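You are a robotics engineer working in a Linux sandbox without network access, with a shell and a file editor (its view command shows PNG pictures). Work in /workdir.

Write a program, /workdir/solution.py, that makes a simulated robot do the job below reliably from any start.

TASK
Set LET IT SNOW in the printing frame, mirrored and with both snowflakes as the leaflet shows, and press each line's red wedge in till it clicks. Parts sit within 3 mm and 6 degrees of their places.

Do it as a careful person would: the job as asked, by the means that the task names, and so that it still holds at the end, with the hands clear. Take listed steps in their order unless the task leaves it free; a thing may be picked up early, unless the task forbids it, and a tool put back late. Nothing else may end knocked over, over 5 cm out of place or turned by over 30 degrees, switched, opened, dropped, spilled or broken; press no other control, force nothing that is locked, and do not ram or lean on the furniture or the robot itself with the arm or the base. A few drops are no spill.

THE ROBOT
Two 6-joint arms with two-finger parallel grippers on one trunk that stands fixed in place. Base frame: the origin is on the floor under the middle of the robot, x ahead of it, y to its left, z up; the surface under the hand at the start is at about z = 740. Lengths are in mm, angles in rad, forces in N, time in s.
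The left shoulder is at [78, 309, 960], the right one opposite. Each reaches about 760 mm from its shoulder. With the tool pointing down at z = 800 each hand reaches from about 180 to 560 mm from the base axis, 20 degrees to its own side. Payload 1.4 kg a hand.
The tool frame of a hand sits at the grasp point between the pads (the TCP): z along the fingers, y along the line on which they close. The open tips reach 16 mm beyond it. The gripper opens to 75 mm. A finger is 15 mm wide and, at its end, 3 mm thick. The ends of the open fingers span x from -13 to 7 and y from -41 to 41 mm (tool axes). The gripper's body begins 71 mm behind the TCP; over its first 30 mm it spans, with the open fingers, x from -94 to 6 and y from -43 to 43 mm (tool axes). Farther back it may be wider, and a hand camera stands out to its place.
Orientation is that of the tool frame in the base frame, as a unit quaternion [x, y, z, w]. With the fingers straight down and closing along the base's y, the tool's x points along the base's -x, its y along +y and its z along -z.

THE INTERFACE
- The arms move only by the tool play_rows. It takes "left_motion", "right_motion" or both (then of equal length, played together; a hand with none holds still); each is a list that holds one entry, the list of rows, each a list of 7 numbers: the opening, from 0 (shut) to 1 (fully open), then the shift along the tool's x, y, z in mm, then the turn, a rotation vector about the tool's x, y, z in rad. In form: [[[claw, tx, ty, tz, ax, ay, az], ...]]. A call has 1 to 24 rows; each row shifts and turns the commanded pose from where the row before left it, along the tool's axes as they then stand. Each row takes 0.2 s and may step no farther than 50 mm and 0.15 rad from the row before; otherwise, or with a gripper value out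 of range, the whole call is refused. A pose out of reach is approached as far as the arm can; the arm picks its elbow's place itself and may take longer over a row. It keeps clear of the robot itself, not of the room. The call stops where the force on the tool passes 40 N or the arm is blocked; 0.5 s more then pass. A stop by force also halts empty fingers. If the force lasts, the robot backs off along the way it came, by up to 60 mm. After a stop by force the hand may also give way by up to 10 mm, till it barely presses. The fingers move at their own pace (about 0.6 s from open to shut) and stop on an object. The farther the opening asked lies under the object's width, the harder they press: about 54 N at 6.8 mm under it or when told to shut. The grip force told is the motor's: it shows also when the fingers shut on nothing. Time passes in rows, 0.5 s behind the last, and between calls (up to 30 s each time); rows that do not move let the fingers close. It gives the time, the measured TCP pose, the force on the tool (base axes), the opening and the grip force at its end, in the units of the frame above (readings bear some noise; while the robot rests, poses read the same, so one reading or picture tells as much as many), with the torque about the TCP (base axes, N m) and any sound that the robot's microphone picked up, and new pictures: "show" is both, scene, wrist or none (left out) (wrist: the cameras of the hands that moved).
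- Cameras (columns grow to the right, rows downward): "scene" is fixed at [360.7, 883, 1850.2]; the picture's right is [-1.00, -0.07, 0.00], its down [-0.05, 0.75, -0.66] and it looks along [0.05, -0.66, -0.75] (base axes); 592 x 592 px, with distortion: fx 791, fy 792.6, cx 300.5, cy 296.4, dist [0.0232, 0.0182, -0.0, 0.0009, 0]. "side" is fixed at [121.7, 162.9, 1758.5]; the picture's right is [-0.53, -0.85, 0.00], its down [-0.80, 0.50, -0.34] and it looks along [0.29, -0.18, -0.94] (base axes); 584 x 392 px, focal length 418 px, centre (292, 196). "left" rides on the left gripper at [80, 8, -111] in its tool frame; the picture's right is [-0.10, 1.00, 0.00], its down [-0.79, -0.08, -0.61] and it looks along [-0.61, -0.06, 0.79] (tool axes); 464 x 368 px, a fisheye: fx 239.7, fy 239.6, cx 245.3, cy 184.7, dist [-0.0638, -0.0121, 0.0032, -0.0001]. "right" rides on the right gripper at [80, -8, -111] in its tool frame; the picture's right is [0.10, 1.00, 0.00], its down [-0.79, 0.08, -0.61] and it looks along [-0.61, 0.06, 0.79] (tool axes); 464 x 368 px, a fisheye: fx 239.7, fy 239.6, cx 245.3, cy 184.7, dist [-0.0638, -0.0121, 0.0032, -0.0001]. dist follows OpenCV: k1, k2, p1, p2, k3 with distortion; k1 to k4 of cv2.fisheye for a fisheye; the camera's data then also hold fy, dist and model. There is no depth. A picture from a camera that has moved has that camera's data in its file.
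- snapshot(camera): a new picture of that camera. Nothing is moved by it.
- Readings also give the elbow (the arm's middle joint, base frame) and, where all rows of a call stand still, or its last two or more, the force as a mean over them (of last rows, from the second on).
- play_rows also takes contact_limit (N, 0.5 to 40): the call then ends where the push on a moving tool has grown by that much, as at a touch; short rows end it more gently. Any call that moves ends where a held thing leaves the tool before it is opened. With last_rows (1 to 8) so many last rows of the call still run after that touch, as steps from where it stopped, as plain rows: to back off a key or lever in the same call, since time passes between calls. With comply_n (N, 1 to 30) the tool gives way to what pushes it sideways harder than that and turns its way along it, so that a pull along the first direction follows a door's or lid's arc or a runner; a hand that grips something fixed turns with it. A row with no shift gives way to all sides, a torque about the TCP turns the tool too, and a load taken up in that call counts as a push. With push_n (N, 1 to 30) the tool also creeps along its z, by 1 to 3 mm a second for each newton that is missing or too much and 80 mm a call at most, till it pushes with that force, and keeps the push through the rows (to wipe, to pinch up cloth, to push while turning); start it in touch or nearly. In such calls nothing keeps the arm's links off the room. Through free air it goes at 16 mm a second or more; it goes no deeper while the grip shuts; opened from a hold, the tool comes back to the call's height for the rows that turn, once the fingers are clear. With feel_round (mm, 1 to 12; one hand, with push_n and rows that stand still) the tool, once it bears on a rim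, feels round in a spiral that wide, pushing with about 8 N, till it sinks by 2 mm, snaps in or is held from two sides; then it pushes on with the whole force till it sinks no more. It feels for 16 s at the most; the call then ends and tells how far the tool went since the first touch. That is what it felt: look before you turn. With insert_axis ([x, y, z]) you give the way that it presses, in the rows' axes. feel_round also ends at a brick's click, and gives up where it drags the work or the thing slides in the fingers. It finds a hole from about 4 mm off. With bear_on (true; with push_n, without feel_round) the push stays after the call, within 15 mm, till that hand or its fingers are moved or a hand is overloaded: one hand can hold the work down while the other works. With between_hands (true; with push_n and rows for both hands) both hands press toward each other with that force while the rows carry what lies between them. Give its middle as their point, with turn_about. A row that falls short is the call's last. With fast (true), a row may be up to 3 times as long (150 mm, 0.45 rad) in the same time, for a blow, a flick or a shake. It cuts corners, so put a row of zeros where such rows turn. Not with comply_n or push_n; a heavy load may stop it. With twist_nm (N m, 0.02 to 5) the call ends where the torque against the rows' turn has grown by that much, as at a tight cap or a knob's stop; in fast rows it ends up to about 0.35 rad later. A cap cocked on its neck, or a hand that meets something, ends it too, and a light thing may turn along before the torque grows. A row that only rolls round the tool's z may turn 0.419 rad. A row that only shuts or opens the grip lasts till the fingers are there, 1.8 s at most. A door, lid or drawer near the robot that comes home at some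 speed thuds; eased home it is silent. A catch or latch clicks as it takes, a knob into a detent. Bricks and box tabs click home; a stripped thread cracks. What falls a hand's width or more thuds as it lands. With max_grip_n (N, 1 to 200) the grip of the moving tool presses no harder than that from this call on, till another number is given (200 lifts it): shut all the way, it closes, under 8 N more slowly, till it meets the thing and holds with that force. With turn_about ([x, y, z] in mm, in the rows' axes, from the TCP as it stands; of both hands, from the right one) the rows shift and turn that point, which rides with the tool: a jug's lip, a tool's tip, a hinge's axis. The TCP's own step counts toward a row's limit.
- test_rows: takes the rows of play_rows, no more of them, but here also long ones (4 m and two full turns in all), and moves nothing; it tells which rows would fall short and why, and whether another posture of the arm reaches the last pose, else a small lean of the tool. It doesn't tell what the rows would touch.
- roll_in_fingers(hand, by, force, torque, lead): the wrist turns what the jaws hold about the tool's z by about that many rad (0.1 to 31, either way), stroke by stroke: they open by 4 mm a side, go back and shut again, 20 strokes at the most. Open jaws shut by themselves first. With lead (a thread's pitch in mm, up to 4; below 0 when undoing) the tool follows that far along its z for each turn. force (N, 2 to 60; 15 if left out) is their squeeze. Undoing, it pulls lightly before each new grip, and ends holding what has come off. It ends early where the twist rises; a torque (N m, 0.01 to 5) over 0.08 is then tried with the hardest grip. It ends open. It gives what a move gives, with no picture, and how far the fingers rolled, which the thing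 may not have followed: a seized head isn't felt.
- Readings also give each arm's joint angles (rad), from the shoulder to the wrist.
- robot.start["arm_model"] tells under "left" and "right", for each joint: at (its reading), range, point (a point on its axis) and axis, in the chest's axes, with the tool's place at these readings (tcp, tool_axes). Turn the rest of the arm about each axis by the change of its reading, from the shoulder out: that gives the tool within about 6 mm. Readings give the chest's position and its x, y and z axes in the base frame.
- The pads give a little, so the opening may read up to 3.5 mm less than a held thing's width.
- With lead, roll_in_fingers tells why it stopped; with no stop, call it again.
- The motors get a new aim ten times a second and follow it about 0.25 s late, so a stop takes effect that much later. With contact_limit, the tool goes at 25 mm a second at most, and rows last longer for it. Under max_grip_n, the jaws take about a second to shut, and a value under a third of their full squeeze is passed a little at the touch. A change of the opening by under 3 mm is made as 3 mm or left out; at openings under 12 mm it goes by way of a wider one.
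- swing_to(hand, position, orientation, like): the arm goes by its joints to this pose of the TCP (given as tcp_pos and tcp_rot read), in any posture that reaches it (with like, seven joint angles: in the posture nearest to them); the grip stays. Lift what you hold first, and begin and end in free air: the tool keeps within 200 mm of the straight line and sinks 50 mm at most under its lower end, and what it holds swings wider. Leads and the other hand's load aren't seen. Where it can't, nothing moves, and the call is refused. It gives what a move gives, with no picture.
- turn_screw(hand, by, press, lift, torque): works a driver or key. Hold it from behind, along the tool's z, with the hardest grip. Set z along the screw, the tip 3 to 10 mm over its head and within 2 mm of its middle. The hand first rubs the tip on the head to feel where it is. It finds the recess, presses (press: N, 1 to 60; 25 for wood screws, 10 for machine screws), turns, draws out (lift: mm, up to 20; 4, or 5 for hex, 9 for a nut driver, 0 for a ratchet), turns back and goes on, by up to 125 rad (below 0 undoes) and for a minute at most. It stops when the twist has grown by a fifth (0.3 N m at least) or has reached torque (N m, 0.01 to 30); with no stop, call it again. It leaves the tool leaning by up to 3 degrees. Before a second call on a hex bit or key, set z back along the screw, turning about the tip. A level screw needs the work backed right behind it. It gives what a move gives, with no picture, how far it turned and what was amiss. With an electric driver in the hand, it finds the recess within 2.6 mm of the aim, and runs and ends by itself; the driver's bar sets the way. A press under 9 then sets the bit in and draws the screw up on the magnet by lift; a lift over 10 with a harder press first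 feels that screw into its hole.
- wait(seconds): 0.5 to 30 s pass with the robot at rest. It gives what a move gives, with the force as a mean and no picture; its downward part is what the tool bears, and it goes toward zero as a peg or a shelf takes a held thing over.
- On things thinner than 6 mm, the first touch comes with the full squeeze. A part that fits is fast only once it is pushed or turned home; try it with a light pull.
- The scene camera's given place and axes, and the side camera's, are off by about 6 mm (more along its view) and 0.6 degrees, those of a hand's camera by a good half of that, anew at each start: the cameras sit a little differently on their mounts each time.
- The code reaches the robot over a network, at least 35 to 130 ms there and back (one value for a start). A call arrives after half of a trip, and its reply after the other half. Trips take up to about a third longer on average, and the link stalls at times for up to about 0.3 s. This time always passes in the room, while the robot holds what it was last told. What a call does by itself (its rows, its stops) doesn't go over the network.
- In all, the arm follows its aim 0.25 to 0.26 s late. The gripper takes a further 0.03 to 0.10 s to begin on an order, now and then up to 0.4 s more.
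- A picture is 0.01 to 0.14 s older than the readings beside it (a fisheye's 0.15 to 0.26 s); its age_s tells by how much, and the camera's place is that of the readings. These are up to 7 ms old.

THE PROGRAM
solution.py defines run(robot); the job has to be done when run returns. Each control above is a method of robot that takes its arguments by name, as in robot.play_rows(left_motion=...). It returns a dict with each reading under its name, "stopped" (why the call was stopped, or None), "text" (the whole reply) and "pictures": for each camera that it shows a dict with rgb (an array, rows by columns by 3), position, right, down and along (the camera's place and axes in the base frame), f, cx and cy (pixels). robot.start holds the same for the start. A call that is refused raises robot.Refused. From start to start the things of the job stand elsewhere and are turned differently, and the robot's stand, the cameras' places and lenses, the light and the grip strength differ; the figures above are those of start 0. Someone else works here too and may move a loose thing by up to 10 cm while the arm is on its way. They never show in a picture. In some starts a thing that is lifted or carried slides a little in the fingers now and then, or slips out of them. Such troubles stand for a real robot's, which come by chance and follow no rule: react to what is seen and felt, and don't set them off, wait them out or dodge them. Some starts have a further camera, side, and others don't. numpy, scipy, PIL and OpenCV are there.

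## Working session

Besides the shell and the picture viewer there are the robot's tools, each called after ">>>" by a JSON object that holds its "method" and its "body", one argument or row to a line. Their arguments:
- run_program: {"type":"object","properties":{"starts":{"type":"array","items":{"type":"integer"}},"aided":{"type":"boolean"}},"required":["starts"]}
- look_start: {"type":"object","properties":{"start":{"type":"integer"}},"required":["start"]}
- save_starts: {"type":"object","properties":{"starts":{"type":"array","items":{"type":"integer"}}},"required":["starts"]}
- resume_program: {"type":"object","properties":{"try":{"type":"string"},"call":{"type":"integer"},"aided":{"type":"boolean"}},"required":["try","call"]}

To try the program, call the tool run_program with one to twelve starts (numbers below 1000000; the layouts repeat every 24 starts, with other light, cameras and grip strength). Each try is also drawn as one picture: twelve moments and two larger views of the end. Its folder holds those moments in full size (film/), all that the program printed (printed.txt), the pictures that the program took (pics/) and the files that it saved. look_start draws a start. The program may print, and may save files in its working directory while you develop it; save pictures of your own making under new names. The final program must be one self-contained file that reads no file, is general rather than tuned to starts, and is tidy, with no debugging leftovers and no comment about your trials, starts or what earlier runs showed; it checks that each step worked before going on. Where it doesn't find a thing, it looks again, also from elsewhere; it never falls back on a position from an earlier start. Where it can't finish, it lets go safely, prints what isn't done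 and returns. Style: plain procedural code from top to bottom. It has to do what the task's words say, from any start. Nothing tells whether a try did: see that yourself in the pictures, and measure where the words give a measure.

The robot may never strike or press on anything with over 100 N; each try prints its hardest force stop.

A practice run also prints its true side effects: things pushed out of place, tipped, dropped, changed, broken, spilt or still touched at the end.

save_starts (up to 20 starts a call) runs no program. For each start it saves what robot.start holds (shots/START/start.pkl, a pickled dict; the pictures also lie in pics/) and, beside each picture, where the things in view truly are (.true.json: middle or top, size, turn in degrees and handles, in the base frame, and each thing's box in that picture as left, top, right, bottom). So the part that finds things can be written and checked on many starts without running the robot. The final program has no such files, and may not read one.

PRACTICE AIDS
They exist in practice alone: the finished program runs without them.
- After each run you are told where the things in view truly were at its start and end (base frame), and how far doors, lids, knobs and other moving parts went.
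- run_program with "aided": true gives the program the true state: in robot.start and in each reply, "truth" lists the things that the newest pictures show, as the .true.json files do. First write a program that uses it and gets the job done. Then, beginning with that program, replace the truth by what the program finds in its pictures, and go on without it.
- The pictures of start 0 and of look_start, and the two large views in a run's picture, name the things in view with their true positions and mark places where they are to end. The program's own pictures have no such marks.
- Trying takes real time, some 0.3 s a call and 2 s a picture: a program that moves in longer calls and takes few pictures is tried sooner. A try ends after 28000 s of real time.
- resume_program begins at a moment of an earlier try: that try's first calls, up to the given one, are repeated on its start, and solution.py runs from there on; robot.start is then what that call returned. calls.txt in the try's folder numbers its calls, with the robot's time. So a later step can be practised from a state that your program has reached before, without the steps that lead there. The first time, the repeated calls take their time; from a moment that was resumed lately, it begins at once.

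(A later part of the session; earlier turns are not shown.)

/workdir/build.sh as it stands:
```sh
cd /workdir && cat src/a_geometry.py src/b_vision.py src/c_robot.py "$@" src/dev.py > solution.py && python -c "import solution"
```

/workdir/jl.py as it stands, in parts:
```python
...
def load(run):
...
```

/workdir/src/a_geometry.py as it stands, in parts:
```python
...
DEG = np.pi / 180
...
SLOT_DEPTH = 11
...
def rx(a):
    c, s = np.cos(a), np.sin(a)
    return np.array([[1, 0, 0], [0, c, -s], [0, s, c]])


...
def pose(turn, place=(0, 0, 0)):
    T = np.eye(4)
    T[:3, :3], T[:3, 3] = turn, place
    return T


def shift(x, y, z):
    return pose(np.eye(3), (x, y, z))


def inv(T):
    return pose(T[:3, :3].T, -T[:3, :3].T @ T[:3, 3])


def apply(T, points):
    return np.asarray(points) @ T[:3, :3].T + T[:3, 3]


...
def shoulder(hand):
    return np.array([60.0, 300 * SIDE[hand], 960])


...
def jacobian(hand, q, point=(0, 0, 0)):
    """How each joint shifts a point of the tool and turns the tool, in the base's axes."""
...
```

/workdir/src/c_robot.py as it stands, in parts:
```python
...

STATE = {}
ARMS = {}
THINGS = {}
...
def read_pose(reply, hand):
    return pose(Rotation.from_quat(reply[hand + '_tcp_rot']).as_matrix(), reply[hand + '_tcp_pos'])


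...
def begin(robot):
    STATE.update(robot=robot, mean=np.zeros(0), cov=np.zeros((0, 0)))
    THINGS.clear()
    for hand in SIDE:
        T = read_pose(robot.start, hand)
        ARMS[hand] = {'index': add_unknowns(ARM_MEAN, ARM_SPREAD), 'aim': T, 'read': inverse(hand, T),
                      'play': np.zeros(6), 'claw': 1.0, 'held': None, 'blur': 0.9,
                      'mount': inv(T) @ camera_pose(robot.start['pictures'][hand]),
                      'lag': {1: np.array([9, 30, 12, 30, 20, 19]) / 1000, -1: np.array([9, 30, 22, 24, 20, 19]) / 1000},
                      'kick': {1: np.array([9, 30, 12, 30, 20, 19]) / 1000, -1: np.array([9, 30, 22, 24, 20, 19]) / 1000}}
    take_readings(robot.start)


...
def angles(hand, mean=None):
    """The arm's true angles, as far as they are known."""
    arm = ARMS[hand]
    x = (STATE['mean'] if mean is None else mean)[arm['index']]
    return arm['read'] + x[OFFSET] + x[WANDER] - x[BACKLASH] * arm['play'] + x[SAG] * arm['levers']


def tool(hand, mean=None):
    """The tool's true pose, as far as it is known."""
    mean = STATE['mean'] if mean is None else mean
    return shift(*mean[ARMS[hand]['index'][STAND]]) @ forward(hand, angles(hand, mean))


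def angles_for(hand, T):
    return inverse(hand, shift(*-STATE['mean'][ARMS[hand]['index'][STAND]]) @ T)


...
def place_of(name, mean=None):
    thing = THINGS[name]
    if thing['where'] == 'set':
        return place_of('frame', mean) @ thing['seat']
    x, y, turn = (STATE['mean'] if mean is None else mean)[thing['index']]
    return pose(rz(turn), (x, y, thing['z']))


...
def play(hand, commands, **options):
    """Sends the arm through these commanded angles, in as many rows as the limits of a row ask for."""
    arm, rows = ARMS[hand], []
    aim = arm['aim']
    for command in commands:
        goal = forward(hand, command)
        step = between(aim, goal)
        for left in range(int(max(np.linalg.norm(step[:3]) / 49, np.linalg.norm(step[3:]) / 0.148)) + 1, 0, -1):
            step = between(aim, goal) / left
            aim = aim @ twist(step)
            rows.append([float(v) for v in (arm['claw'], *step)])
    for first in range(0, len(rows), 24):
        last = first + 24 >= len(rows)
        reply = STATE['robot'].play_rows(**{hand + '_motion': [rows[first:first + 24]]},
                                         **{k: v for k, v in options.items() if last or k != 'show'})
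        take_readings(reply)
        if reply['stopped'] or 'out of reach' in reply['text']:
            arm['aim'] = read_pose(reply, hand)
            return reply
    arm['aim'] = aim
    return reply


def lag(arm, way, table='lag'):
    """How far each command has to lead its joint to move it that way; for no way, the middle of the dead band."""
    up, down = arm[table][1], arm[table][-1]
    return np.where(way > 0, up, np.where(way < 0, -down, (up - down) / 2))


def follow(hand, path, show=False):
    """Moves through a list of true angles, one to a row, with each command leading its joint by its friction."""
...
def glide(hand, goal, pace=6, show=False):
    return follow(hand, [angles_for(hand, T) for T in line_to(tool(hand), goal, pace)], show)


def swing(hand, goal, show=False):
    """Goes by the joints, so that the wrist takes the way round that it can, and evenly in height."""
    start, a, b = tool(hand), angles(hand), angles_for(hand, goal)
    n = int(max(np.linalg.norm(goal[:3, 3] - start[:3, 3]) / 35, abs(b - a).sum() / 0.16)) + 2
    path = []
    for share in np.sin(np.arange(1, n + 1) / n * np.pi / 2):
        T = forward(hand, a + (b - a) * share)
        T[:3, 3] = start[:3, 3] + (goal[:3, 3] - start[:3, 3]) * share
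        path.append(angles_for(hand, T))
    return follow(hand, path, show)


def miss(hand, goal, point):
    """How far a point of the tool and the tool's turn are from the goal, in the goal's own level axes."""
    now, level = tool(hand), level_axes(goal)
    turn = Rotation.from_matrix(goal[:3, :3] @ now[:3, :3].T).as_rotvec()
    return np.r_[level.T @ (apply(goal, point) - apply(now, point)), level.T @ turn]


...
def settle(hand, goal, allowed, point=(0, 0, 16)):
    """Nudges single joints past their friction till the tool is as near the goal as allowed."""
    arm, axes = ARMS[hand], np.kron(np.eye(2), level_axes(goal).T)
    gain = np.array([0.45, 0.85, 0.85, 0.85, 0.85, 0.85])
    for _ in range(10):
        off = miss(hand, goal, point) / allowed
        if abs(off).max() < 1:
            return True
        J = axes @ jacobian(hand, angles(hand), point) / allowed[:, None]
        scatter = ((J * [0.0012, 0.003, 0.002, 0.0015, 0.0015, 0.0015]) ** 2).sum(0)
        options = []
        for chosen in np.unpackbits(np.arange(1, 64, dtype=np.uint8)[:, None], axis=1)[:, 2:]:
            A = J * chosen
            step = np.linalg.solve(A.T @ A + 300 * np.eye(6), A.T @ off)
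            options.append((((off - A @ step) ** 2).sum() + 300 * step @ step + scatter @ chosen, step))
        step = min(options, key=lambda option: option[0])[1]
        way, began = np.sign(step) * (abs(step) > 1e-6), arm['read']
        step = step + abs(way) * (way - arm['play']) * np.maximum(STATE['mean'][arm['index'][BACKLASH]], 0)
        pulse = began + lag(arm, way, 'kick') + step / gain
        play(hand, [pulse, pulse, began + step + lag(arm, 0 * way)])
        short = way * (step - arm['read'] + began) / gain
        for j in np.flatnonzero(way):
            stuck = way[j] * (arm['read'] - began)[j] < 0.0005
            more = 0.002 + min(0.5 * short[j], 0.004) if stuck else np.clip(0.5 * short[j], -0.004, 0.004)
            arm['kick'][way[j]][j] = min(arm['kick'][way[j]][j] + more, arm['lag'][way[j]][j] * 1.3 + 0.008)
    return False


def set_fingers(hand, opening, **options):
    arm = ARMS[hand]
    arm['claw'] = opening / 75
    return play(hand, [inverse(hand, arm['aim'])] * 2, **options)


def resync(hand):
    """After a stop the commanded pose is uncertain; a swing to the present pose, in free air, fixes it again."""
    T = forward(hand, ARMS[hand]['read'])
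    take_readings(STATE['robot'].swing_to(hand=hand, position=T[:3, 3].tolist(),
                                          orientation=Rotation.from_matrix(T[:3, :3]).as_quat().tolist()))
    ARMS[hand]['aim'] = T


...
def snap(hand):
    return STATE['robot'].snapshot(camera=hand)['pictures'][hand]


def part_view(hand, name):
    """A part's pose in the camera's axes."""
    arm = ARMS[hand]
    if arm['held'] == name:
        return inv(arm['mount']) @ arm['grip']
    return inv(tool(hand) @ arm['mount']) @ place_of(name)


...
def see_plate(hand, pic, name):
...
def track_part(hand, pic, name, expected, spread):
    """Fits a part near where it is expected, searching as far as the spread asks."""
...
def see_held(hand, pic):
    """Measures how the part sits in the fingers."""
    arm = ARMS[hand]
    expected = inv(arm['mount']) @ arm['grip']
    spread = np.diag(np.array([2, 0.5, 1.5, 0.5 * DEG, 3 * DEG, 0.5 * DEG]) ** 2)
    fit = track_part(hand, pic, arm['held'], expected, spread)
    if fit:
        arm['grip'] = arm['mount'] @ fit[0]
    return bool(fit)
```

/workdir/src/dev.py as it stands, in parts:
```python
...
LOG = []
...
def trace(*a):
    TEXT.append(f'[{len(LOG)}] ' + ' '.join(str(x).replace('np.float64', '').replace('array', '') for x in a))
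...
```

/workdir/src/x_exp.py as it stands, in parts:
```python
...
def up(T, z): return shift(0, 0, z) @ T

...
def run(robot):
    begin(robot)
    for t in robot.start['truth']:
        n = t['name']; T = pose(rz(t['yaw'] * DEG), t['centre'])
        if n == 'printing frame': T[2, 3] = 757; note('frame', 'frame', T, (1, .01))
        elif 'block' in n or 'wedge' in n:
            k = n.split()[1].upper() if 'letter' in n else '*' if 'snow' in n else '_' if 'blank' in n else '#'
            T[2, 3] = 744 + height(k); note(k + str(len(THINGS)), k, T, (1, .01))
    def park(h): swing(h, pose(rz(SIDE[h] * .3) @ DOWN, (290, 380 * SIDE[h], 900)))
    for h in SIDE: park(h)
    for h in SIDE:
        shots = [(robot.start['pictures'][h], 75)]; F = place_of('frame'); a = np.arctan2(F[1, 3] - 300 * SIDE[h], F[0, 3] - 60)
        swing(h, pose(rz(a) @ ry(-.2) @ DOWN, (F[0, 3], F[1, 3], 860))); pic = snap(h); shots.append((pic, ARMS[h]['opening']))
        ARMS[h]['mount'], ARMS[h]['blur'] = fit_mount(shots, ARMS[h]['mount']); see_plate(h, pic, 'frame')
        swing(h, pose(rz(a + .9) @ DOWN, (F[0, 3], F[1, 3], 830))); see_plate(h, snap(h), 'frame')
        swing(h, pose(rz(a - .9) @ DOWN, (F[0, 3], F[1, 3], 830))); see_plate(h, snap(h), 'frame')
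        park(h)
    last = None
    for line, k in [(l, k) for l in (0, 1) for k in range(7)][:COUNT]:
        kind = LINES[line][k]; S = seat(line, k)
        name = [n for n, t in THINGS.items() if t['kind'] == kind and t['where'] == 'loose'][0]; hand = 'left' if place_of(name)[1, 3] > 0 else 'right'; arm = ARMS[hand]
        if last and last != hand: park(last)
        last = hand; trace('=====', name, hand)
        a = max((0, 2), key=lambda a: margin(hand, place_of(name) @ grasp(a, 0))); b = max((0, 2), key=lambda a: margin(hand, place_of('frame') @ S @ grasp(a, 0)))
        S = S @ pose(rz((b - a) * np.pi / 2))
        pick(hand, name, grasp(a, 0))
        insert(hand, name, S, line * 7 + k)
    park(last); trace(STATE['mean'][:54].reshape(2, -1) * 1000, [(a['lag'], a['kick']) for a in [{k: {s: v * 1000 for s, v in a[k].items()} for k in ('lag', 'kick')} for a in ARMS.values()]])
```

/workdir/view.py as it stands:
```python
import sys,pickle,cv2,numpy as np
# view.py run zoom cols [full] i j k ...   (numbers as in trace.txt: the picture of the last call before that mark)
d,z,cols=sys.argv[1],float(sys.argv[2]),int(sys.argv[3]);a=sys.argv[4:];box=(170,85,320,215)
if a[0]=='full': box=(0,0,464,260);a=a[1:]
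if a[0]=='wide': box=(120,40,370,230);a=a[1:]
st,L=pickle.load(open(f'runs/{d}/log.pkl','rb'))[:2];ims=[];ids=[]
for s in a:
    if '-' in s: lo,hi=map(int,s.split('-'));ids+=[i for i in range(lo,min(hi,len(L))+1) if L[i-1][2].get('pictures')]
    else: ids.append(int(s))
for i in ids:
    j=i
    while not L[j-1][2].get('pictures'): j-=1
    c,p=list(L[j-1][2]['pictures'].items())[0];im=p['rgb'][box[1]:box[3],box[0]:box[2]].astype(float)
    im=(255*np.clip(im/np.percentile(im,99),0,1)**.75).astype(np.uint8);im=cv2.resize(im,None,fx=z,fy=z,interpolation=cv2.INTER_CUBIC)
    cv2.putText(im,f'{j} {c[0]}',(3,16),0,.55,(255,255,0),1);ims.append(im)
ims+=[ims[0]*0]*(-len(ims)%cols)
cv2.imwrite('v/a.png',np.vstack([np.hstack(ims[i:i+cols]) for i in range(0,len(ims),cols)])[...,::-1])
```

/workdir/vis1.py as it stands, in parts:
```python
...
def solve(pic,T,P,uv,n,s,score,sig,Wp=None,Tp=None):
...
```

View /workdir/v/b.png

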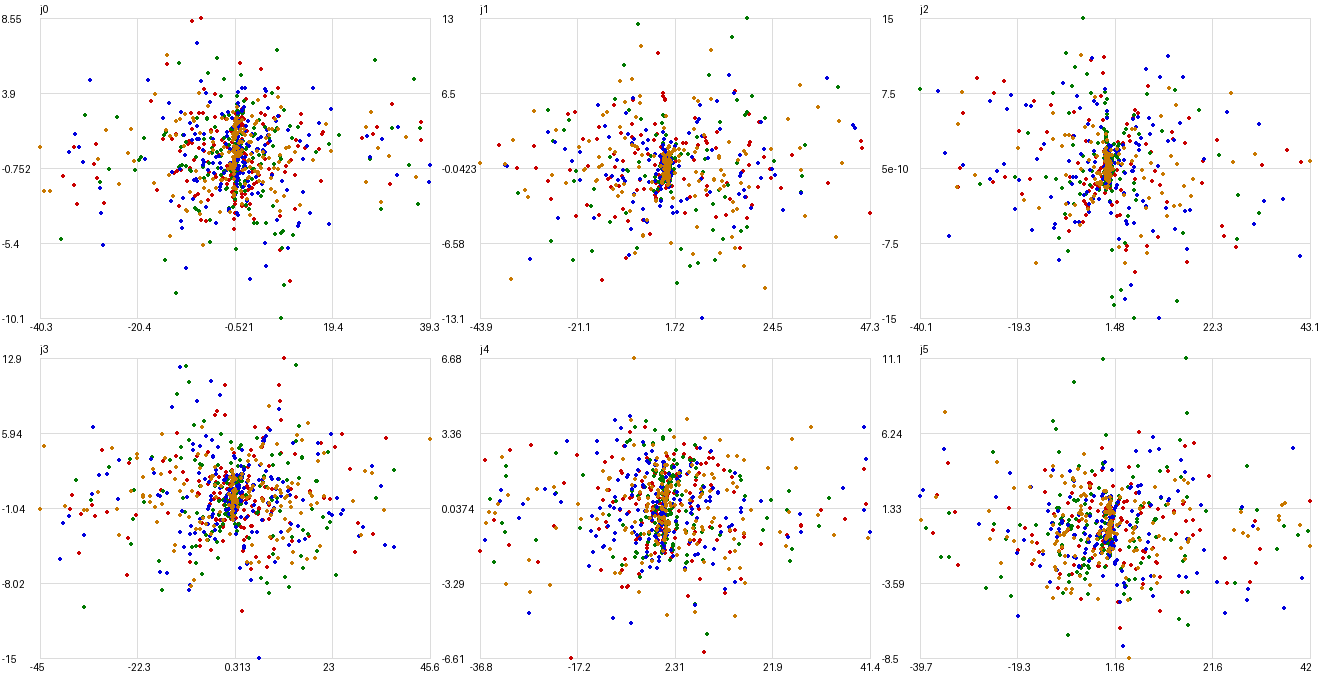

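```bash
cd /workdir && python - <<'E'
s=open('src/c_robot.py').read()
s=s.replace("""                      'lag': {1: np.array([9, 30, 12, 30, 20, 19]) / 1000, -1: np.array([9, 30, 22, 24, 20, 19]) / 1000},
                      'kick': {1: np.array([9, 30, 12, 30, 20, 19]) / 1000, -1: np.array([9, 30, 22, 24, 20, 19]) / 1000}}""","""                      'lag': {way: LAG[way].copy() for way in LAG}}""")
s=s.replace("STATE = {}\n","""# How far a command has to lead each joint to move it up or down against its friction, and the joints' stiffness.
LAG = {1: np.array([9, 22, 16, 25, 19, 18]) / 1000, -1: np.array([9, 34, 21, 25, 20, 19]) / 1000}
STIFFNESS = np.array([80, 80, 80, 10, 10, 10]) * 1000

STATE = {}
""",1)
s=s.replace("""def lag(arm, way, table='lag'):""","def lag(arm, way):").replace("arm[table][1], arm[table][-1]","arm['lag'][1], arm['lag'][-1]")
a=s.index("    gain = np.array([0.45");b=s.index("def set_fingers")
s=s[:a]+'''    extra = np.zeros(6)
    for _ in range(10):
        off = miss(hand, goal, point) / allowed
        if abs(off).max() < 1 or np.linalg.norm(arm['force']) > 4:
            break
        J = axes @ jacobian(hand, angles(hand), point) / allowed[:, None]
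        scatter = ((J * [0.0018, 0.003, 0.003, 0.002, 0.0015, 0.002]) ** 2).sum(0)
        options = []
        for chosen in np.unpackbits(np.arange(1, 64, dtype=np.uint8)[:, None], axis=1)[:, 2:]:
            A = J * chosen
            step = np.linalg.solve(A.T @ A + 300 * np.eye(6), A.T @ off)
            options.append((((off - A @ step) ** 2).sum() + 300 * step @ step + scatter @ chosen, step))
        step = min(options, key=lambda option: option[0])[1]
        way, began = np.sign(step) * (abs(step) > 1e-6), arm['read']
        pulse = began + lag(arm, way) + step + way * extra
        play(hand, [pulse, pulse, began + step + lag(arm, 0 * way)])
        short = way * (step - arm['read'] + began)
        extra += np.where(short > 0.7 * abs(step), 0.003, np.clip(0.5 * short, -0.004, 0.004))
    return abs(miss(hand, goal, point) / allowed).max() < 1


def bearing(hand, T, point, force):
    """The angles to ask for so that the tool, held up at T, presses on a point of it with that force."""
    q = angles_for(hand, T)
    return q + jacobian(hand, q, point)[:3].T @ force / STIFFNESS


'''+s[b:]
s=s.replace("""            arm['aim'] = read_pose(reply, hand)
            return reply""","""            arm.update(aim=read_pose(reply, hand), lost=True)
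            return reply""").replace("'claw': 1.0,","'claw': 1.0, 'lost': False,").replace("    ARMS[hand]['aim'] = T\n","    ARMS[hand].update(aim=T, lost=False)\n")
s=s.replace('''    start, a, b = tool(hand), angles(hand)''','''    if ARMS[hand]['lost']:
        resync(hand)
    start, a, b = tool(hand), angles(hand)''')
s=s.replace("np.array([2, 0.5, 1.5, 0.5 * DEG, 3 * DEG, 0.5 * DEG])","np.array([1.5, 0.4, 1, 0.4 * DEG, 1.5 * DEG, 0.4 * DEG])")
open('src/c_robot.py','w').write(s)
s=open('src/x_exp.py').read()
s=s.replace("; trace(STATE['mean'][:54].reshape(2, -1) * 1000, [(a['lag'], a['kick']) for a in [{k: {s: v * 1000 for s, v in a[k].items()} for k in ('lag', 'kick')} for a in ARMS.values()]])","; trace(STATE['mean'][:54].reshape(2, -1) * 1000, [{s: v * 1000 for s, v in a['lag'].items()} for a in ARMS.values()])")
s=s.replace("        insert(hand, name, S, line * 7 + k)","        if not insert(hand, name, S, line * 7 + k): break")
open('src/x_exp.py','w').write(s)
E
cat > src/x_ins.py <<'E'
COUNT = 7
ROLL = 8 * DEG
def insert(hand, name, S, k):
    arm = ARMS[hand]; kind = THINGS[name]['kind']; gap = 5 if kind != '#' else 1.1
    s = np.sign(apply(inv(place_of('frame')), shoulder(hand))[1] - S[1, 3])
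    pivot = shift(S[0, 3], S[1, 3] + s * 12, -SLOT_DEPTH)
    def goal(x, y, z, roll): return place_of('frame') @ shift(x, s * (0.3 - y), z) @ pivot @ pose(rx(-s * roll)) @ inv(pivot) @ S @ inv(arm['grip'])
    pt = lambda: apply(arm['grip'] @ inv(S), pivot[:3, 3])
    def look(tag, see=True):
        if see: pic = snap(hand); see_plate(hand, pic, 'frame'); see_held(hand, pic)
        B = inv(place_of('frame')) @ tool(hand) @ arm['grip'] @ inv(S); e = apply(B, pivot[:3, 3]) - pivot[:3, 3]; r = Rotation.from_matrix(B[:3, :3]).as_rotvec() / DEG
        trace('>', tag, np.array([e[0], .3 - s * e[1], e[2]]), r * [-s, 1, 1], 'F', place_of('frame')[:3, :3].T @ arm['force'] * [-1, -s, 1], 'frame', STATE['mean'][THINGS['frame']['index']] * [1, 1, 57.3]); return e
    def stages(start, *legs):
        path = []
        for n, *end in legs:
            for v in np.linspace(start, end, n + 1)[1:]: path.append(bearing(hand, goal(*v[:4]), pt(), place_of('frame')[:3, :3] @ (v[4:] * [1, s, -1])))
            start = end
        follow(hand, path); return start
    swing(hand, goal(-gap, 4.5, 60, ROLL)); glide(hand, goal(-gap, 4.5, 30, ROLL), 10); look('above')
    for attempt in range(3):
        glide(hand, goal(-gap, 4.5, 14, ROLL))
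        for _ in range(3):
            n0 = len(LOG); ok = settle(hand, goal(-gap, 4.5, 14, ROLL), np.array([1.5 if gap > 2 else .6, 1.5, 1.5, 1 * DEG, 1.2 * DEG, .4 * DEG]), pt()); n0 = len(LOG) - n0
            look(f'hover {ok} {n0}')
            if (abs(miss(hand, goal(-gap, 4.5, 14, ROLL), pt())) < [2 if gap > 2 else .8, 2, 2, 1.5 * DEG, 1.5 * DEG, .6 * DEG]).all(): break
        v = stages((-gap, 4.5, 14, ROLL, 0, 0, 0), (4, -gap, 4.5, 8, ROLL, 0, 0, 0)); look('lowered', False)
        v = stages(v, (5, -gap, .3, 7.5, ROLL, 0, 3, 1)); look('swept')
        v = stages(v, (7, -gap, .3, 4.5, 2 * DEG, 0, 2, 2)); look('untilted', False)
        v = stages(v, (4, -gap, .3, 0, 0, 0, .5, 3)); e = look('down')
        if e[2] < 5: break
        glide(hand, up(tool(hand), 20), 5)
    else: return False
    if kind != '#': v = stages(v, (2, -gap, .3, 1.5, 0, 0, 0, 0), (5, 0, .3, 1.5, 0, 3, 0, 0)); look('slid'); stages(v, (3, 0, .3, 0, 0, 0, 0, 1)); look('rest', False)
    else:
        for push in (6, 12, 20, 28):
            v = stages(v, (4, -gap, .3, 0, 0, 0, 0, push)); look('pushed')
        stages(v, (4, -gap, .3, 0, 0, 0, 0, 0))
    THINGS[name].update(where='set', seat=S); arm['held'] = None
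    set_fingers(hand, 34); glide(hand, up(tool(hand), 30), 8)
    pic = snap(hand); see_plate(hand, pic, 'frame')
    track_part(hand, pic, name, part_view(hand, name), np.diag(np.array([3, .5, 1, .02, .02, .02]) ** 2))
    glide(hand, up(tool(hand), 30), 15)
    return True
E
bash build.sh src/x_exp.py src/x_ins.py
```

```text
(no output)
```

>>> {"method": "run_program", "body": {
  "starts": [2],
  "aided": true
}}

```text
start 2: the program ran to its end; ended at 416 s after 263 calls; force stops 0; side effects: typ e01 on the floor; picture: runs/011_start2/film.png
truly, at the start (base frame, mm): printing frame middle [356.0, 23.0, 748.0], turned 143.0 degrees; letter l block middle [454.0, -167.0, 756.0], turned -98.0 degrees; letter e block middle [420.0, 280.0, 756.0], turned 75.0 degrees; letter t block middle [380.0, -273.0, 756.0], turned -95.0 degrees; blank space block middle [345.0, 240.0, 754.0], turned -101.0 degrees; letter i block middle [496.0, 319.0, 756.0], turned -11.0 degrees; letter t block middle [385.0, -217.0, 756.0], turned -93.0 degrees; snowflake block middle [407.0, 225.0, 756.0], turned -105.0 degrees; letter s block middle [513.0, -229.0, 756.0], turned 82.0 degrees; letter n block middle [433.0, 334.0, 756.0], turned -106.0 degrees; letter o block middle [391.0, -161.0, 756.0], turned -97.0 degrees; letter w block middle [483.0, 265.0, 756.0], turned -13.0 degrees; snowflake block middle [449.0, -223.0, 756.0], turned -93.0 degrees; locking wedge middle [507.0, -285.0, 754.0], turned -96.0 degrees; locking wedge middle [358.0, 295.0, 754.0], turned -104.0 degrees; shallow type tray middle [449.0, -223.0, 744.0], turned -96.0 degrees
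truly, at the end (base frame, mm): printing frame middle [356.0, 23.0, 748.0], turned 143.0 degrees; letter l block middle [304.0, 32.0, 758.0], turned -37.0 degrees; letter e block middle [322.0, 171.0, 8.0], turned 159.0 degrees; letter t block middle [320.0, 20.0, 760.0], turned 53.0 degrees; blank space block middle [335.0, 9.0, 756.0], turned -37.0 degrees; letter i block middle [345.0, 2.0, 758.0], turned -37.0 degrees; letter t block middle [356.0, -8.0, 758.0], turned 143.0 degrees; snowflake block middle [407.0, 225.0, 756.0], turned -105.0 degrees; letter s block middle [513.0, -229.0, 756.0], turned 82.0 degrees; letter n block middle [433.0, 334.0, 756.0], turned -106.0 degrees; letter o block middle [391.0, -161.0, 756.0], turned -97.0 degrees; letter w block middle [483.0, 265.0, 756.0], turned -13.0 degrees; snowflake block middle [449.0, -223.0, 756.0], turned -93.0 degrees; locking wedge middle [376.0, -22.0, 761.0], turned 145.0 degrees; locking wedge middle [358.0, 295.0, 754.0], turned -104.0 degrees; shallow type tray middle [420.0, 280.0, 744.0], turned -104.0 degrees
calls 263 cpu 14
```

```bash
cd /workdir && grep -E '=====|> |REPLY|settled' runs/011_start2/trace.txt | cut -c1-150 | sed 's/  */ /g'
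```

```text
[18] ===== L1 right
[23] settled True 0 [-0.7 -0.5 -0.93 -0.02 0.03 0.55]
[29] > above [-6.37 0.07 26.63] [ 7.03 -0.99 0.43] F [-0.06 -0.92 -0.6 ] frame [355.95 23.26 143.22]
[31] > hover True 0 [-6.49 3.15 13.85] [ 8.19 -0.06 0.04] F [ 0.32 -1.26 -0.5 ] frame [355.92 23.28 143.2 ]
[32] > lowered [-5.46 1.56 8.14] [7.42 0.1 0.24] F [ 0.58 -0.94 2.1 ] frame [355.92 23.28 143.2 ]
[34] > swept [-6.39 0.45 7.3 ] [ 7.4 -0.45 -0.16] F [-0.06 5.58 -0.1 ] frame [355.87 23.23 143.18]
[35] > untilted [-5.91 -0.46 0.5 ] [ 1.77 -0.27 0.16] F [ 0.2 0.9 -0.4] frame [355.87 23.23 143.18]
[37] > down [-5.43 -0.03 0.36] [-0.47 -0.48 -0.31] F [0.72 0.54 4.2 ] frame [355.85 23.23 143.15]
[39] > slid [0.32 0.74 0.8 ] [ 0.16 -0.17 -0.28] F [ 2.38 -0.84 0.8 ] frame [355.77 23.29 143.15]
[40] > rest [-1.37 0.52 0.78] [0.06 0.11 0.01] F [0.44 0.58 3.1 ] frame [355.77 23.29 143.15]
[46] ===== E2 left
[51] settled True 0 [ 0.42 -0.36 -0.02 -0.25 -0.22 0.09]
[58] > above [-3.64 3.36 31.11] [ 7.96 -0.53 0.04] F [-0. 0. 0.7] frame [355.8 22.79 143.27]
[60] > hover True 0 [-4.39 3.61 14.06] [ 8.08 -0.36 0.24] F [-0.66 0.12 -0.5 ] frame [355.8 22.77 143.27]
[61] > lowered [-5.83 4.46 9.91] [8.11 0.38 0.07] F [-2. -1.5 0.9] frame [355.8 22.77 143.27]
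[63] > swept [-3.42 -0.26 10.18] [ 7.61 -2.67 -0.27] F [-0.69 3.76 -0.3 ] frame [355.81 22.79 143.26]
[64] > untilted [-2.1 -0.65 4.06] [ 1.92 -1.02 -0.03] F [1. 1.5 0.6] frame [355.81 22.79 143.26]
[66] > down [-1.85 -0.27 4.37] [ 0.19 -1.91 0.14] F [ 0.02 -0.14 4.5 ] frame [355.81 22.78 143.26]
[68] > slid [ 4.91 -0.25 5.24] [ 0.21 -1.5 0.87] F [ 1.82 -0.24 -0.2 ] frame [355.76 22.78 143.28]
[69] > rest [ 1.96 -0.89 4.9 ] [ 0.24 -0.9 0.67] F [1.36 0.48 4.2 ] frame [355.76 22.78 143.28]
[74] ===== T3 right
[81] settled True 2 [ 1.11 1.96 0.23 0.01 -0.04 0.22]
[88] > above [-4.71 0.04 27.51] [ 7.03 -1.44 0.49] F [ 0.08 -0.44 -0.8 ] frame [355.77 22.92 143.27]
[90] > hover True 0 [-5.27 3.38 15.07] [ 8.13 -0.12 0.16] F [-0.78 0.54 0.4 ] frame [355.76 22.94 143.27]
[91] > lowered [-5.57 5.11 8.27] [ 8.41 -0.05 0.17] F [-0. -0. -0.5] frame [355.76 22.94 143.27]
[93] > swept [-5.5 0.15 7.09] [ 7.82 -0.5 0.02] F [0.21 5.9 0.1 ] frame [355.75 22.93 143.27]
[94] > untilted [-5.02 -2.07 0.25] [1.75 0.46 0.15] F [ 0.36 1.02 -1.2 ] frame [355.75 22.93 143.27]
[96] > down [-4.67 -0.2 2.18] [-0.26 1.54 -0.05] F [-1.26 1.18 3.3 ] frame [355.74 22.91 143.27]
[98] > slid [ 2.81 -0.12 2.02] [-0.21 -3.84 -0.83] F [ 3.46 1.71 -0.1 ] frame [355.74 22.95 143.27]
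[99] > rest [0.96 0.39 0.81] [-0.06 -1.46 0.06] F [0.46 1.22 5.4 ] frame [355.74 22.95 143.27]
[105] ===== _4 left
[111] settled True 0 [ 0.71 0.82 -0.16 0.13 -0.17 -0.2 ]
[118] > above [-5.04 1.98 31.37] [ 7.93 -0.07 0.36] F [-1.54 0.78 -0.6 ] frame [355.8 22.86 143.3 ]
[122] > hover True 2 [-5.3 4.89 15.32] [ 8.07 -1.75 -0.09] F [0.98 0.64 0.5 ] frame [355.81 22.87 143.31]
[133] > hover False 10 [-8.15 3.79 14.06] [ 7.88 -1.15 0.09] F [0.18 0.74 0.1 ] frame [355.8 22.85 143.31]
[144] > hover False 10 [-4.85 4.11 14.78] [ 8.01 -1.87 0.16] F [-0.08 -0.44 0. ] frame [355.81 22.84 143.31]
[145] > lowered [-3.48 4.05 8.23] [ 7.98 -0.85 0.18] F [ 2.56 -0.41 3.8 ] frame [355.81 22.84 143.31]
[147] > swept [-3.14 0.12 8.2 ] [ 7.8 -0.56 0.34] F [2.15 3.89 0.3 ] frame [355.82 22.87 143.31]
[148] > untilted [-3.33 -0.82 7.29] [ 2.32 -0.52 0.31] F [0.95 2.78 3.1 ] frame [355.82 22.87 143.31]
[150] > down [-17.53 -0.18 2.1 ] [0.48 9. 0.05] F [0.62 1.16 1.6 ] frame [355.85 22.88 143.29]
[151] REPLY None ['heard: thud']
[152] > slid [ 6.87 -0.01 0.57] [ 0.02 -1.39 0.38] F [ 0.92 -0.44 0.1 ] frame [355.85 22.87 143.27]
[153] REPLY None ['heard: thud']
[153] > rest [-3.73 -0.24 0.03] [0.07 0.75 0.28] F [2.58 0.45 0.8 ] frame [355.85 22.87 143.27]
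[157] ===== I5 left
[166] settled True 4 [-1.49 0.05 -0.53 0.08 0.36 0. ]
[172] > above [-3.51 1.95 29.72] [ 7.54 -0.45 -0.14] F [-1.34 -0.12 0.1 ] frame [355.68 22.68 143.34]
[176] > hover True 2 [-4.56 3.38 15.38] [8.02 0.68 0.28] F [-1.46 -0.29 0.3 ] frame [355.69 22.67 143.34]
[177] > lowered [-6.27 4.05 8.4 ] [7.97 0.23 0.15] F [-1.06 0.42 1.2 ] frame [355.69 22.67 143.34]
[179] > swept [-4.6 -0.2 9.75] [7.66 1.02 0.37] F [3.39 4.21 1.5 ] frame [355.68 22.69 143.34]
[180] > untilted [-2.98 -1.23 2.83] [ 1.79 -0.29 0.03] F [-1.81 2.09 1.4 ] frame [355.68 22.69 143.34]
[182] > down [-2.09 -0.27 4.87] [0.3 0.41 0.26] F [-2.94 0.57 5.1 ] frame [355.69 22.7 143.34]
[184] > slid [14.17 -0.26 6.2 ] [ 0.21 -3.5 0.26] F [1.68 1.25 1. ] frame [355.69 22.69 143.34]
[185] > rest [11.75 -0.98 5.78] [ 0.16 -2.96 0.28] F [4.19 1.61 6. ] frame [355.69 22.69 143.34]
[190] ===== T6 right
[197] settled True 1 [-0.71 -0.74 0.29 -0.17 0.13 0.2 ]
[204] > above [-7.65 3.53 28.53] [ 7.67 -1.32 -0.15] F [ 0.46 -0.28 0.1 ] frame [355.71 22.75 143.38]
[206] > hover True 0 [-4.11 3.97 14.57] [ 7.94 0.89 -0.29] F [-0.48 -0.36 0.6 ] frame [355.74 22.73 143.39]
[207] > lowered [-5.82 5.85 8.87] [ 8.26 0.44 -0.43] F [ 0.02 1.14 -0.2 ] frame [355.74 22.73 143.39]
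[209] > swept [-2.61 0.22 8.45] [ 7.61 -1.26 -0.16] F [-0.14 3.88 1. ] frame [355.73 22.73 143.39]
[210] > untilted [-5.18 -1.84 1.8 ] [1.66 0.03 0.04] F [-0.67 2.74 0.3 ] frame [355.73 22.73 143.39]
[212] > down [-5.84 0.06 3.58] [-0.12 5.48 -0.26] F [0.13 1.84 3.3 ] frame [355.76 22.72 143.4 ]
[214] > slid [ 8.92 -0.13 6.07] [-0.14 5.05 -0.27] F [ 0.34 -0.62 1.9 ] frame [355.71 22.73 143.39]
[215] > rest [5.13 0.07 1.76] [ 0.14 -1.02 0.34] F [-0.92 0.56 2.1 ] frame [355.71 22.73 143.39]
[219] ===== #13 right
[229] settled True 4 [ 0.22 1.84 -1.4 0.09 -0.03 0.27]
[233] settled True 3 [ 1.78 -2.38 0.92 -0.65 -0.18 0.17]
[240] > above [-3.47 3.17 26.46] [ 7.79 0.49 -0.25] F [-0.72 0.46 -1.4 ] frame [355.71 22.89 143.39]
[242] > hover True 0 [-1.07 5.68 12.43] [ 7.94 -0.51 0.47] F [-0.02 0.36 0. ] frame [355.71 22.88 143.39]
[243] > lowered [-1.11 6.22 7.62] [ 8.48 -0.1 0.37] F [-0.75 -1.68 -0.4 ] frame [355.71 22.88 143.39]
[245] > swept [ 0.27 -20.2 2.21] [ 3.44 -0.82 0.27] F [1.83 2.73 1. ] frame [355.69 22.89 143.38]
[246] > untilted [ 0.68 -21.37 2.66] [-2.39 -0.43 0.13] F [0.08 0.06 1.8 ] frame [355.69 22.89 143.38]
[248] > down [ 0.27 -21.87 3.74] [-4.26 -0.68 -0.47] F [-0.2 0.1 4.5] frame [355.71 22.92 143.39]
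[250] > pushed [ 0.82 -21.72 4.34] [-4.39 -0.93 -0.22] F [ 0.67 -2.74 8.5 ] frame [355.72 22.92 143.39]
[252] > pushed [ 0.75 -21.81 4.39] [-4.45 -0.61 -0.22] F [ 0.73 -2.32 14.7 ] frame [355.72 22.89 143.4 ]
[254] > pushed [ 0.06 -22.13 3.64] [-4.12 -0.48 1.14] F [-0.15 -2.98 22.3 ] frame [355.72 22.87 143.4 ]
[256] > pushed [ -1.53 -21.84 1.13] [-4.07 3.02 0.8 ] F [ 0.38 -3.7 27.9 ] frame [355.75 22.87 143.4 ]
```

```bash
cd /workdir && python view.py 011_start2 1.5 7 37 39 44 66 68 72 90 93 96 98 103 144 147 150 152 155 176 182 184 188 212 214 217 229 233 237 242 245 248 256 261 2>&1 | tail -1
```

```text
(no output)
```

View /workdir/v/a.png

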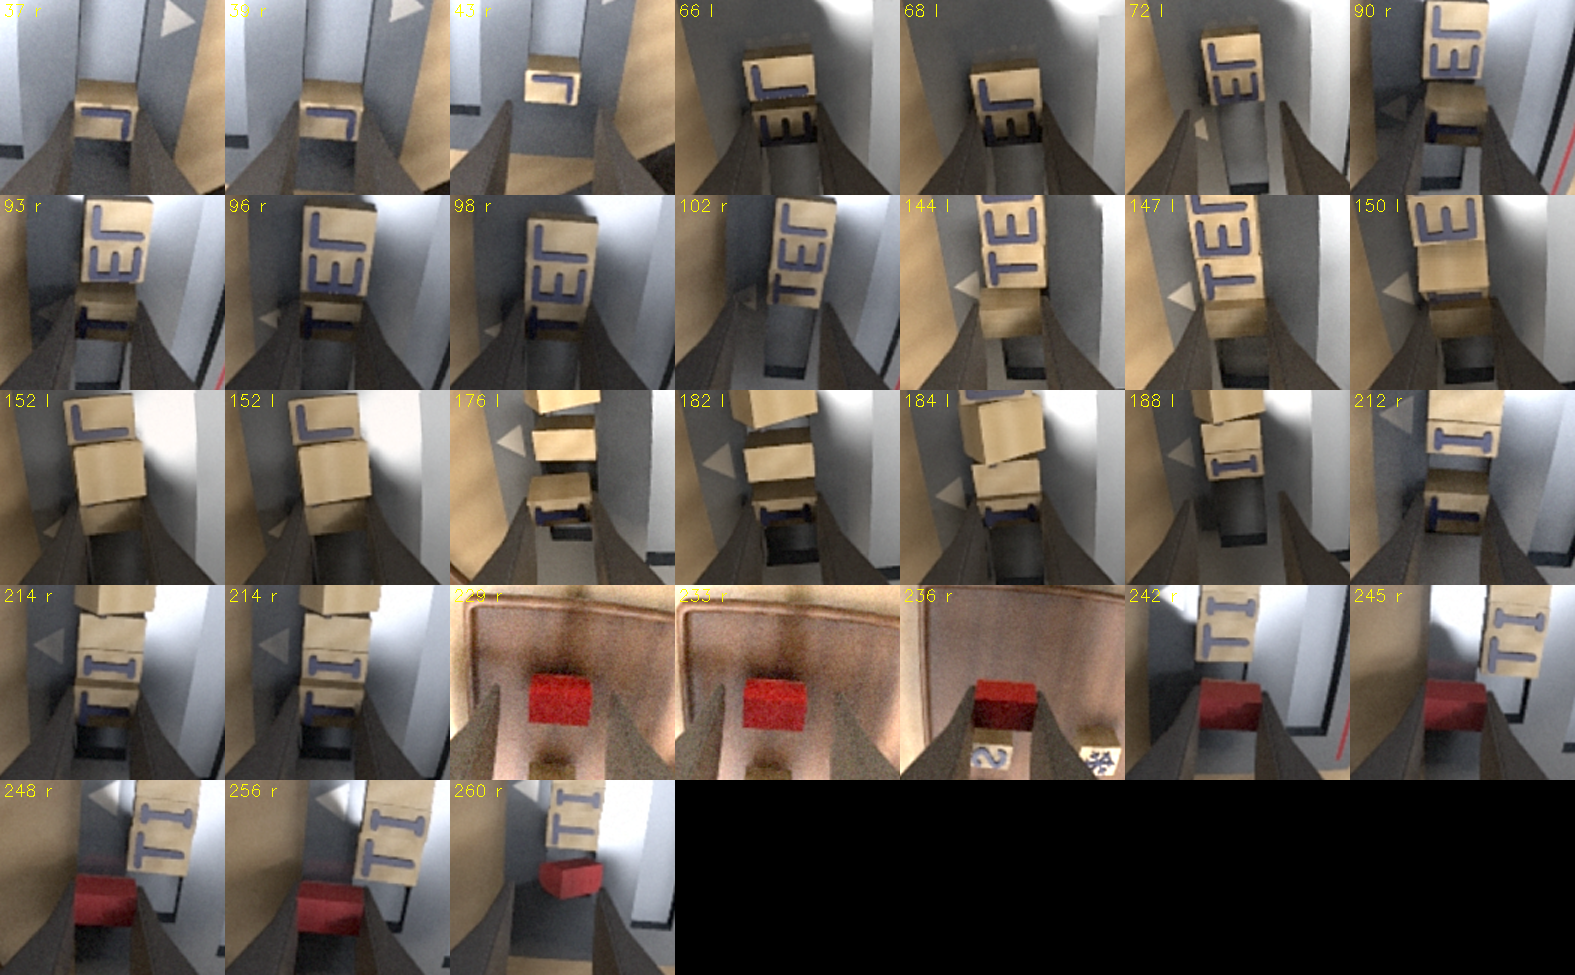

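```bash
cd /workdir && python view.py 011_start2 2.6 4 222 229 237 240 242 245 256 261 111 115 144 147 && grep -E "^\[(22[0-9]|23[0-9]|24[0-5])\] (part #|grip|width)" runs/011_start2/trace.txt | cut -c1-130;  grep -E "^\[(1[0-4][0-9])\] (part _|grip|width)" runs/011_start2/trace.txt | cut -c1-130
```

```text
[223] part #13 0.75 (0.04, (11.4), ([ 1.92, -0.31, -1.67, -0.07,  6.31,  0.13]))
[229] part #13 0.6 (0.08, (17.3), ([-0.48, -0.85, -0.73, -0.26,  7.98,  0.69]))
[233] part #13 0.53 (0.09, (15.6), ([-2.32,  1.24, -0.95, -0.22,  6.62,  0.11]))
[234] width 23.2
[236] part #13 0.78 (0.03, (51.1), ([-4.  ,  0.1 , -5.25,  0.23,  5.87,  0.34]))
[236] grip [-5.77  0.11 -4.28  0.23  6.06  0.34]
[240] part #13 0.77 (0.05, (8.4), ([-1.02, -0.65, -2.23, -0.22, -0.02, -0.03]))
[242] part #13 0.57 (0.04, (5.6), ([-1.  , -0.57, -1.49, -0.07, -0.1 ,  0.37]))
[245] part #13 0.64 (0.04, (5.7), ([ 0.15,  0.8 ,  0.5 ,  0.38, -0.39,  0.29]))
[109] part _4 0.68 (0.02, (2.5), ([-0.35, -0.51,  0.06, -1.28, -1.1 , -1.04]))
[111] part _4 0.63 (0.02, (1.0), ([-1.04, -0.33,  1.06, -0.08,  0.08,  0.37]))
[112] width 23.2
[114] part _4 0.6 (0.05, (1.7), ([ 0.43, -0.2 , -0.58,  0.03, -1.36, -0.16]))
[114] grip [ 1.12 -0.21 -0.73  0.03 -1.53 -0.16]
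[118] part _4 0.61 (0.03, (1.6), ([-0.3 ,  0.33,  0.64, -0.01,  0.14,  0.26]))
[122] part _4 0.48 (0.08, (3.9), ([ 2.29, -0.18,  0.6 , -0.09,  1.47,  0.04]))
[133] part _4 0.56 (0.1, (1.2), ([ 1.45,  0.12, -0.33,  0.01, -0.27,  0.01]))
[144] part _4 0.59 (0.09, (84.5), ([  4.09,   0.08,  -1.14,  -0.01, -13.04,   0.18]))
[147] part _4 0.68 (0.06, (84.0), ([  3.95,  -0.06,  -0.25,  -0.07, -13.14,   0.18]))
```

View /workdir/v/a.png

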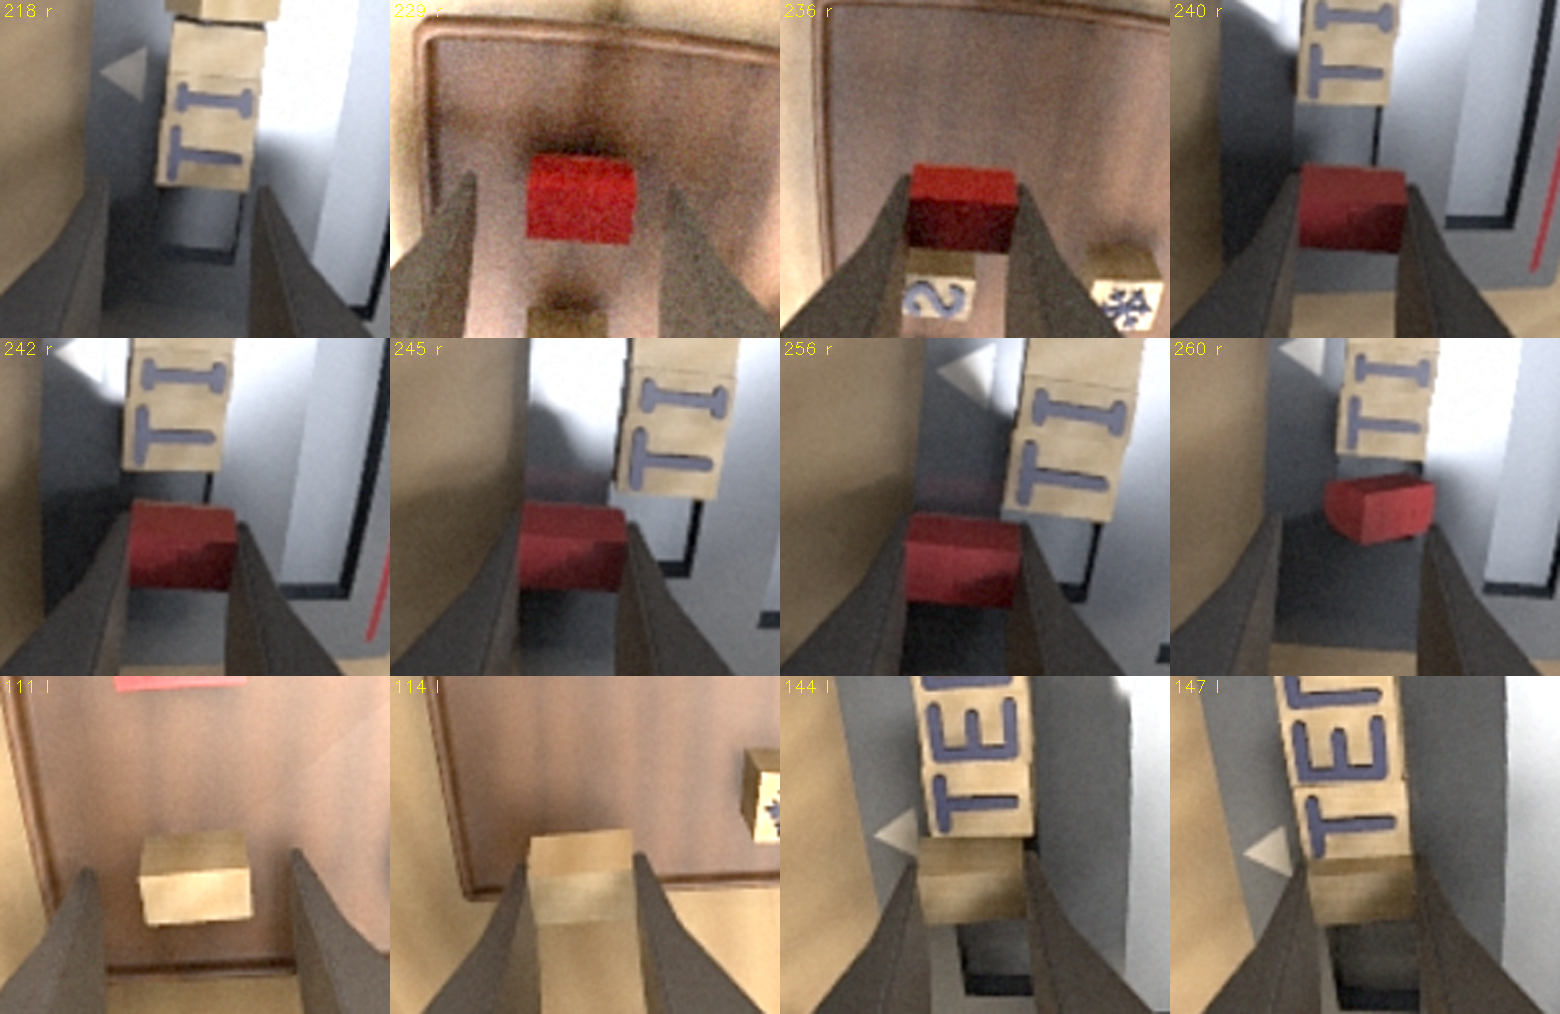

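```bash
cd /workdir && python - <<'E'
import pickle,cv2,numpy as np
ims=[]
for run in ('011_start2','009_start2','008_start2'):
    L=pickle.load(open(f'runs/{run}/log.pkl','rb'))[1]
    for i,(n,kw,r) in enumerate(L):
        for c,p in (r.get('pictures') or {}).items():
            f=p['rgb'].astype(float);m=((f[...,0]-f[...,1])/(f[...,0]+f[...,1]+12)>.33).astype(np.uint8)
            k,lab,st,cen=cv2.connectedComponentsWithStats(m)
            for s,ce in zip(st[1:],cen[1:]):
                if s[4]>450 and abs(ce[0]-232)>45 and 30<ce[0]<434 and s[1]>2: ims.append((s[4],run[:3],i+1,cv2.getRectSubPix(p['rgb'],(64,64),tuple(ce))))
print(len(ims));ims.sort(key=lambda t:-t[0]);out=[]
for a,run,i,im in ims[:60:3]:
    im=im.astype(float);im=cv2.resize((255*np.clip(im/np.percentile(im,99),0,1)**.8).astype(np.uint8),None,fx=4,fy=4,interpolation=cv2.INTER_CUBIC);cv2.putText(im,f'{run} {i}',(3,16),0,.55,(255,255,0),1);out.append(im)
out+=[out[0]*0]*(-len(out)%5);cv2.imwrite('v/a.png',np.vstack([np.hstack(out[i:i+5]) for i in range(0,len(out),5)])[...,::-1])
E
```

```text
105
```

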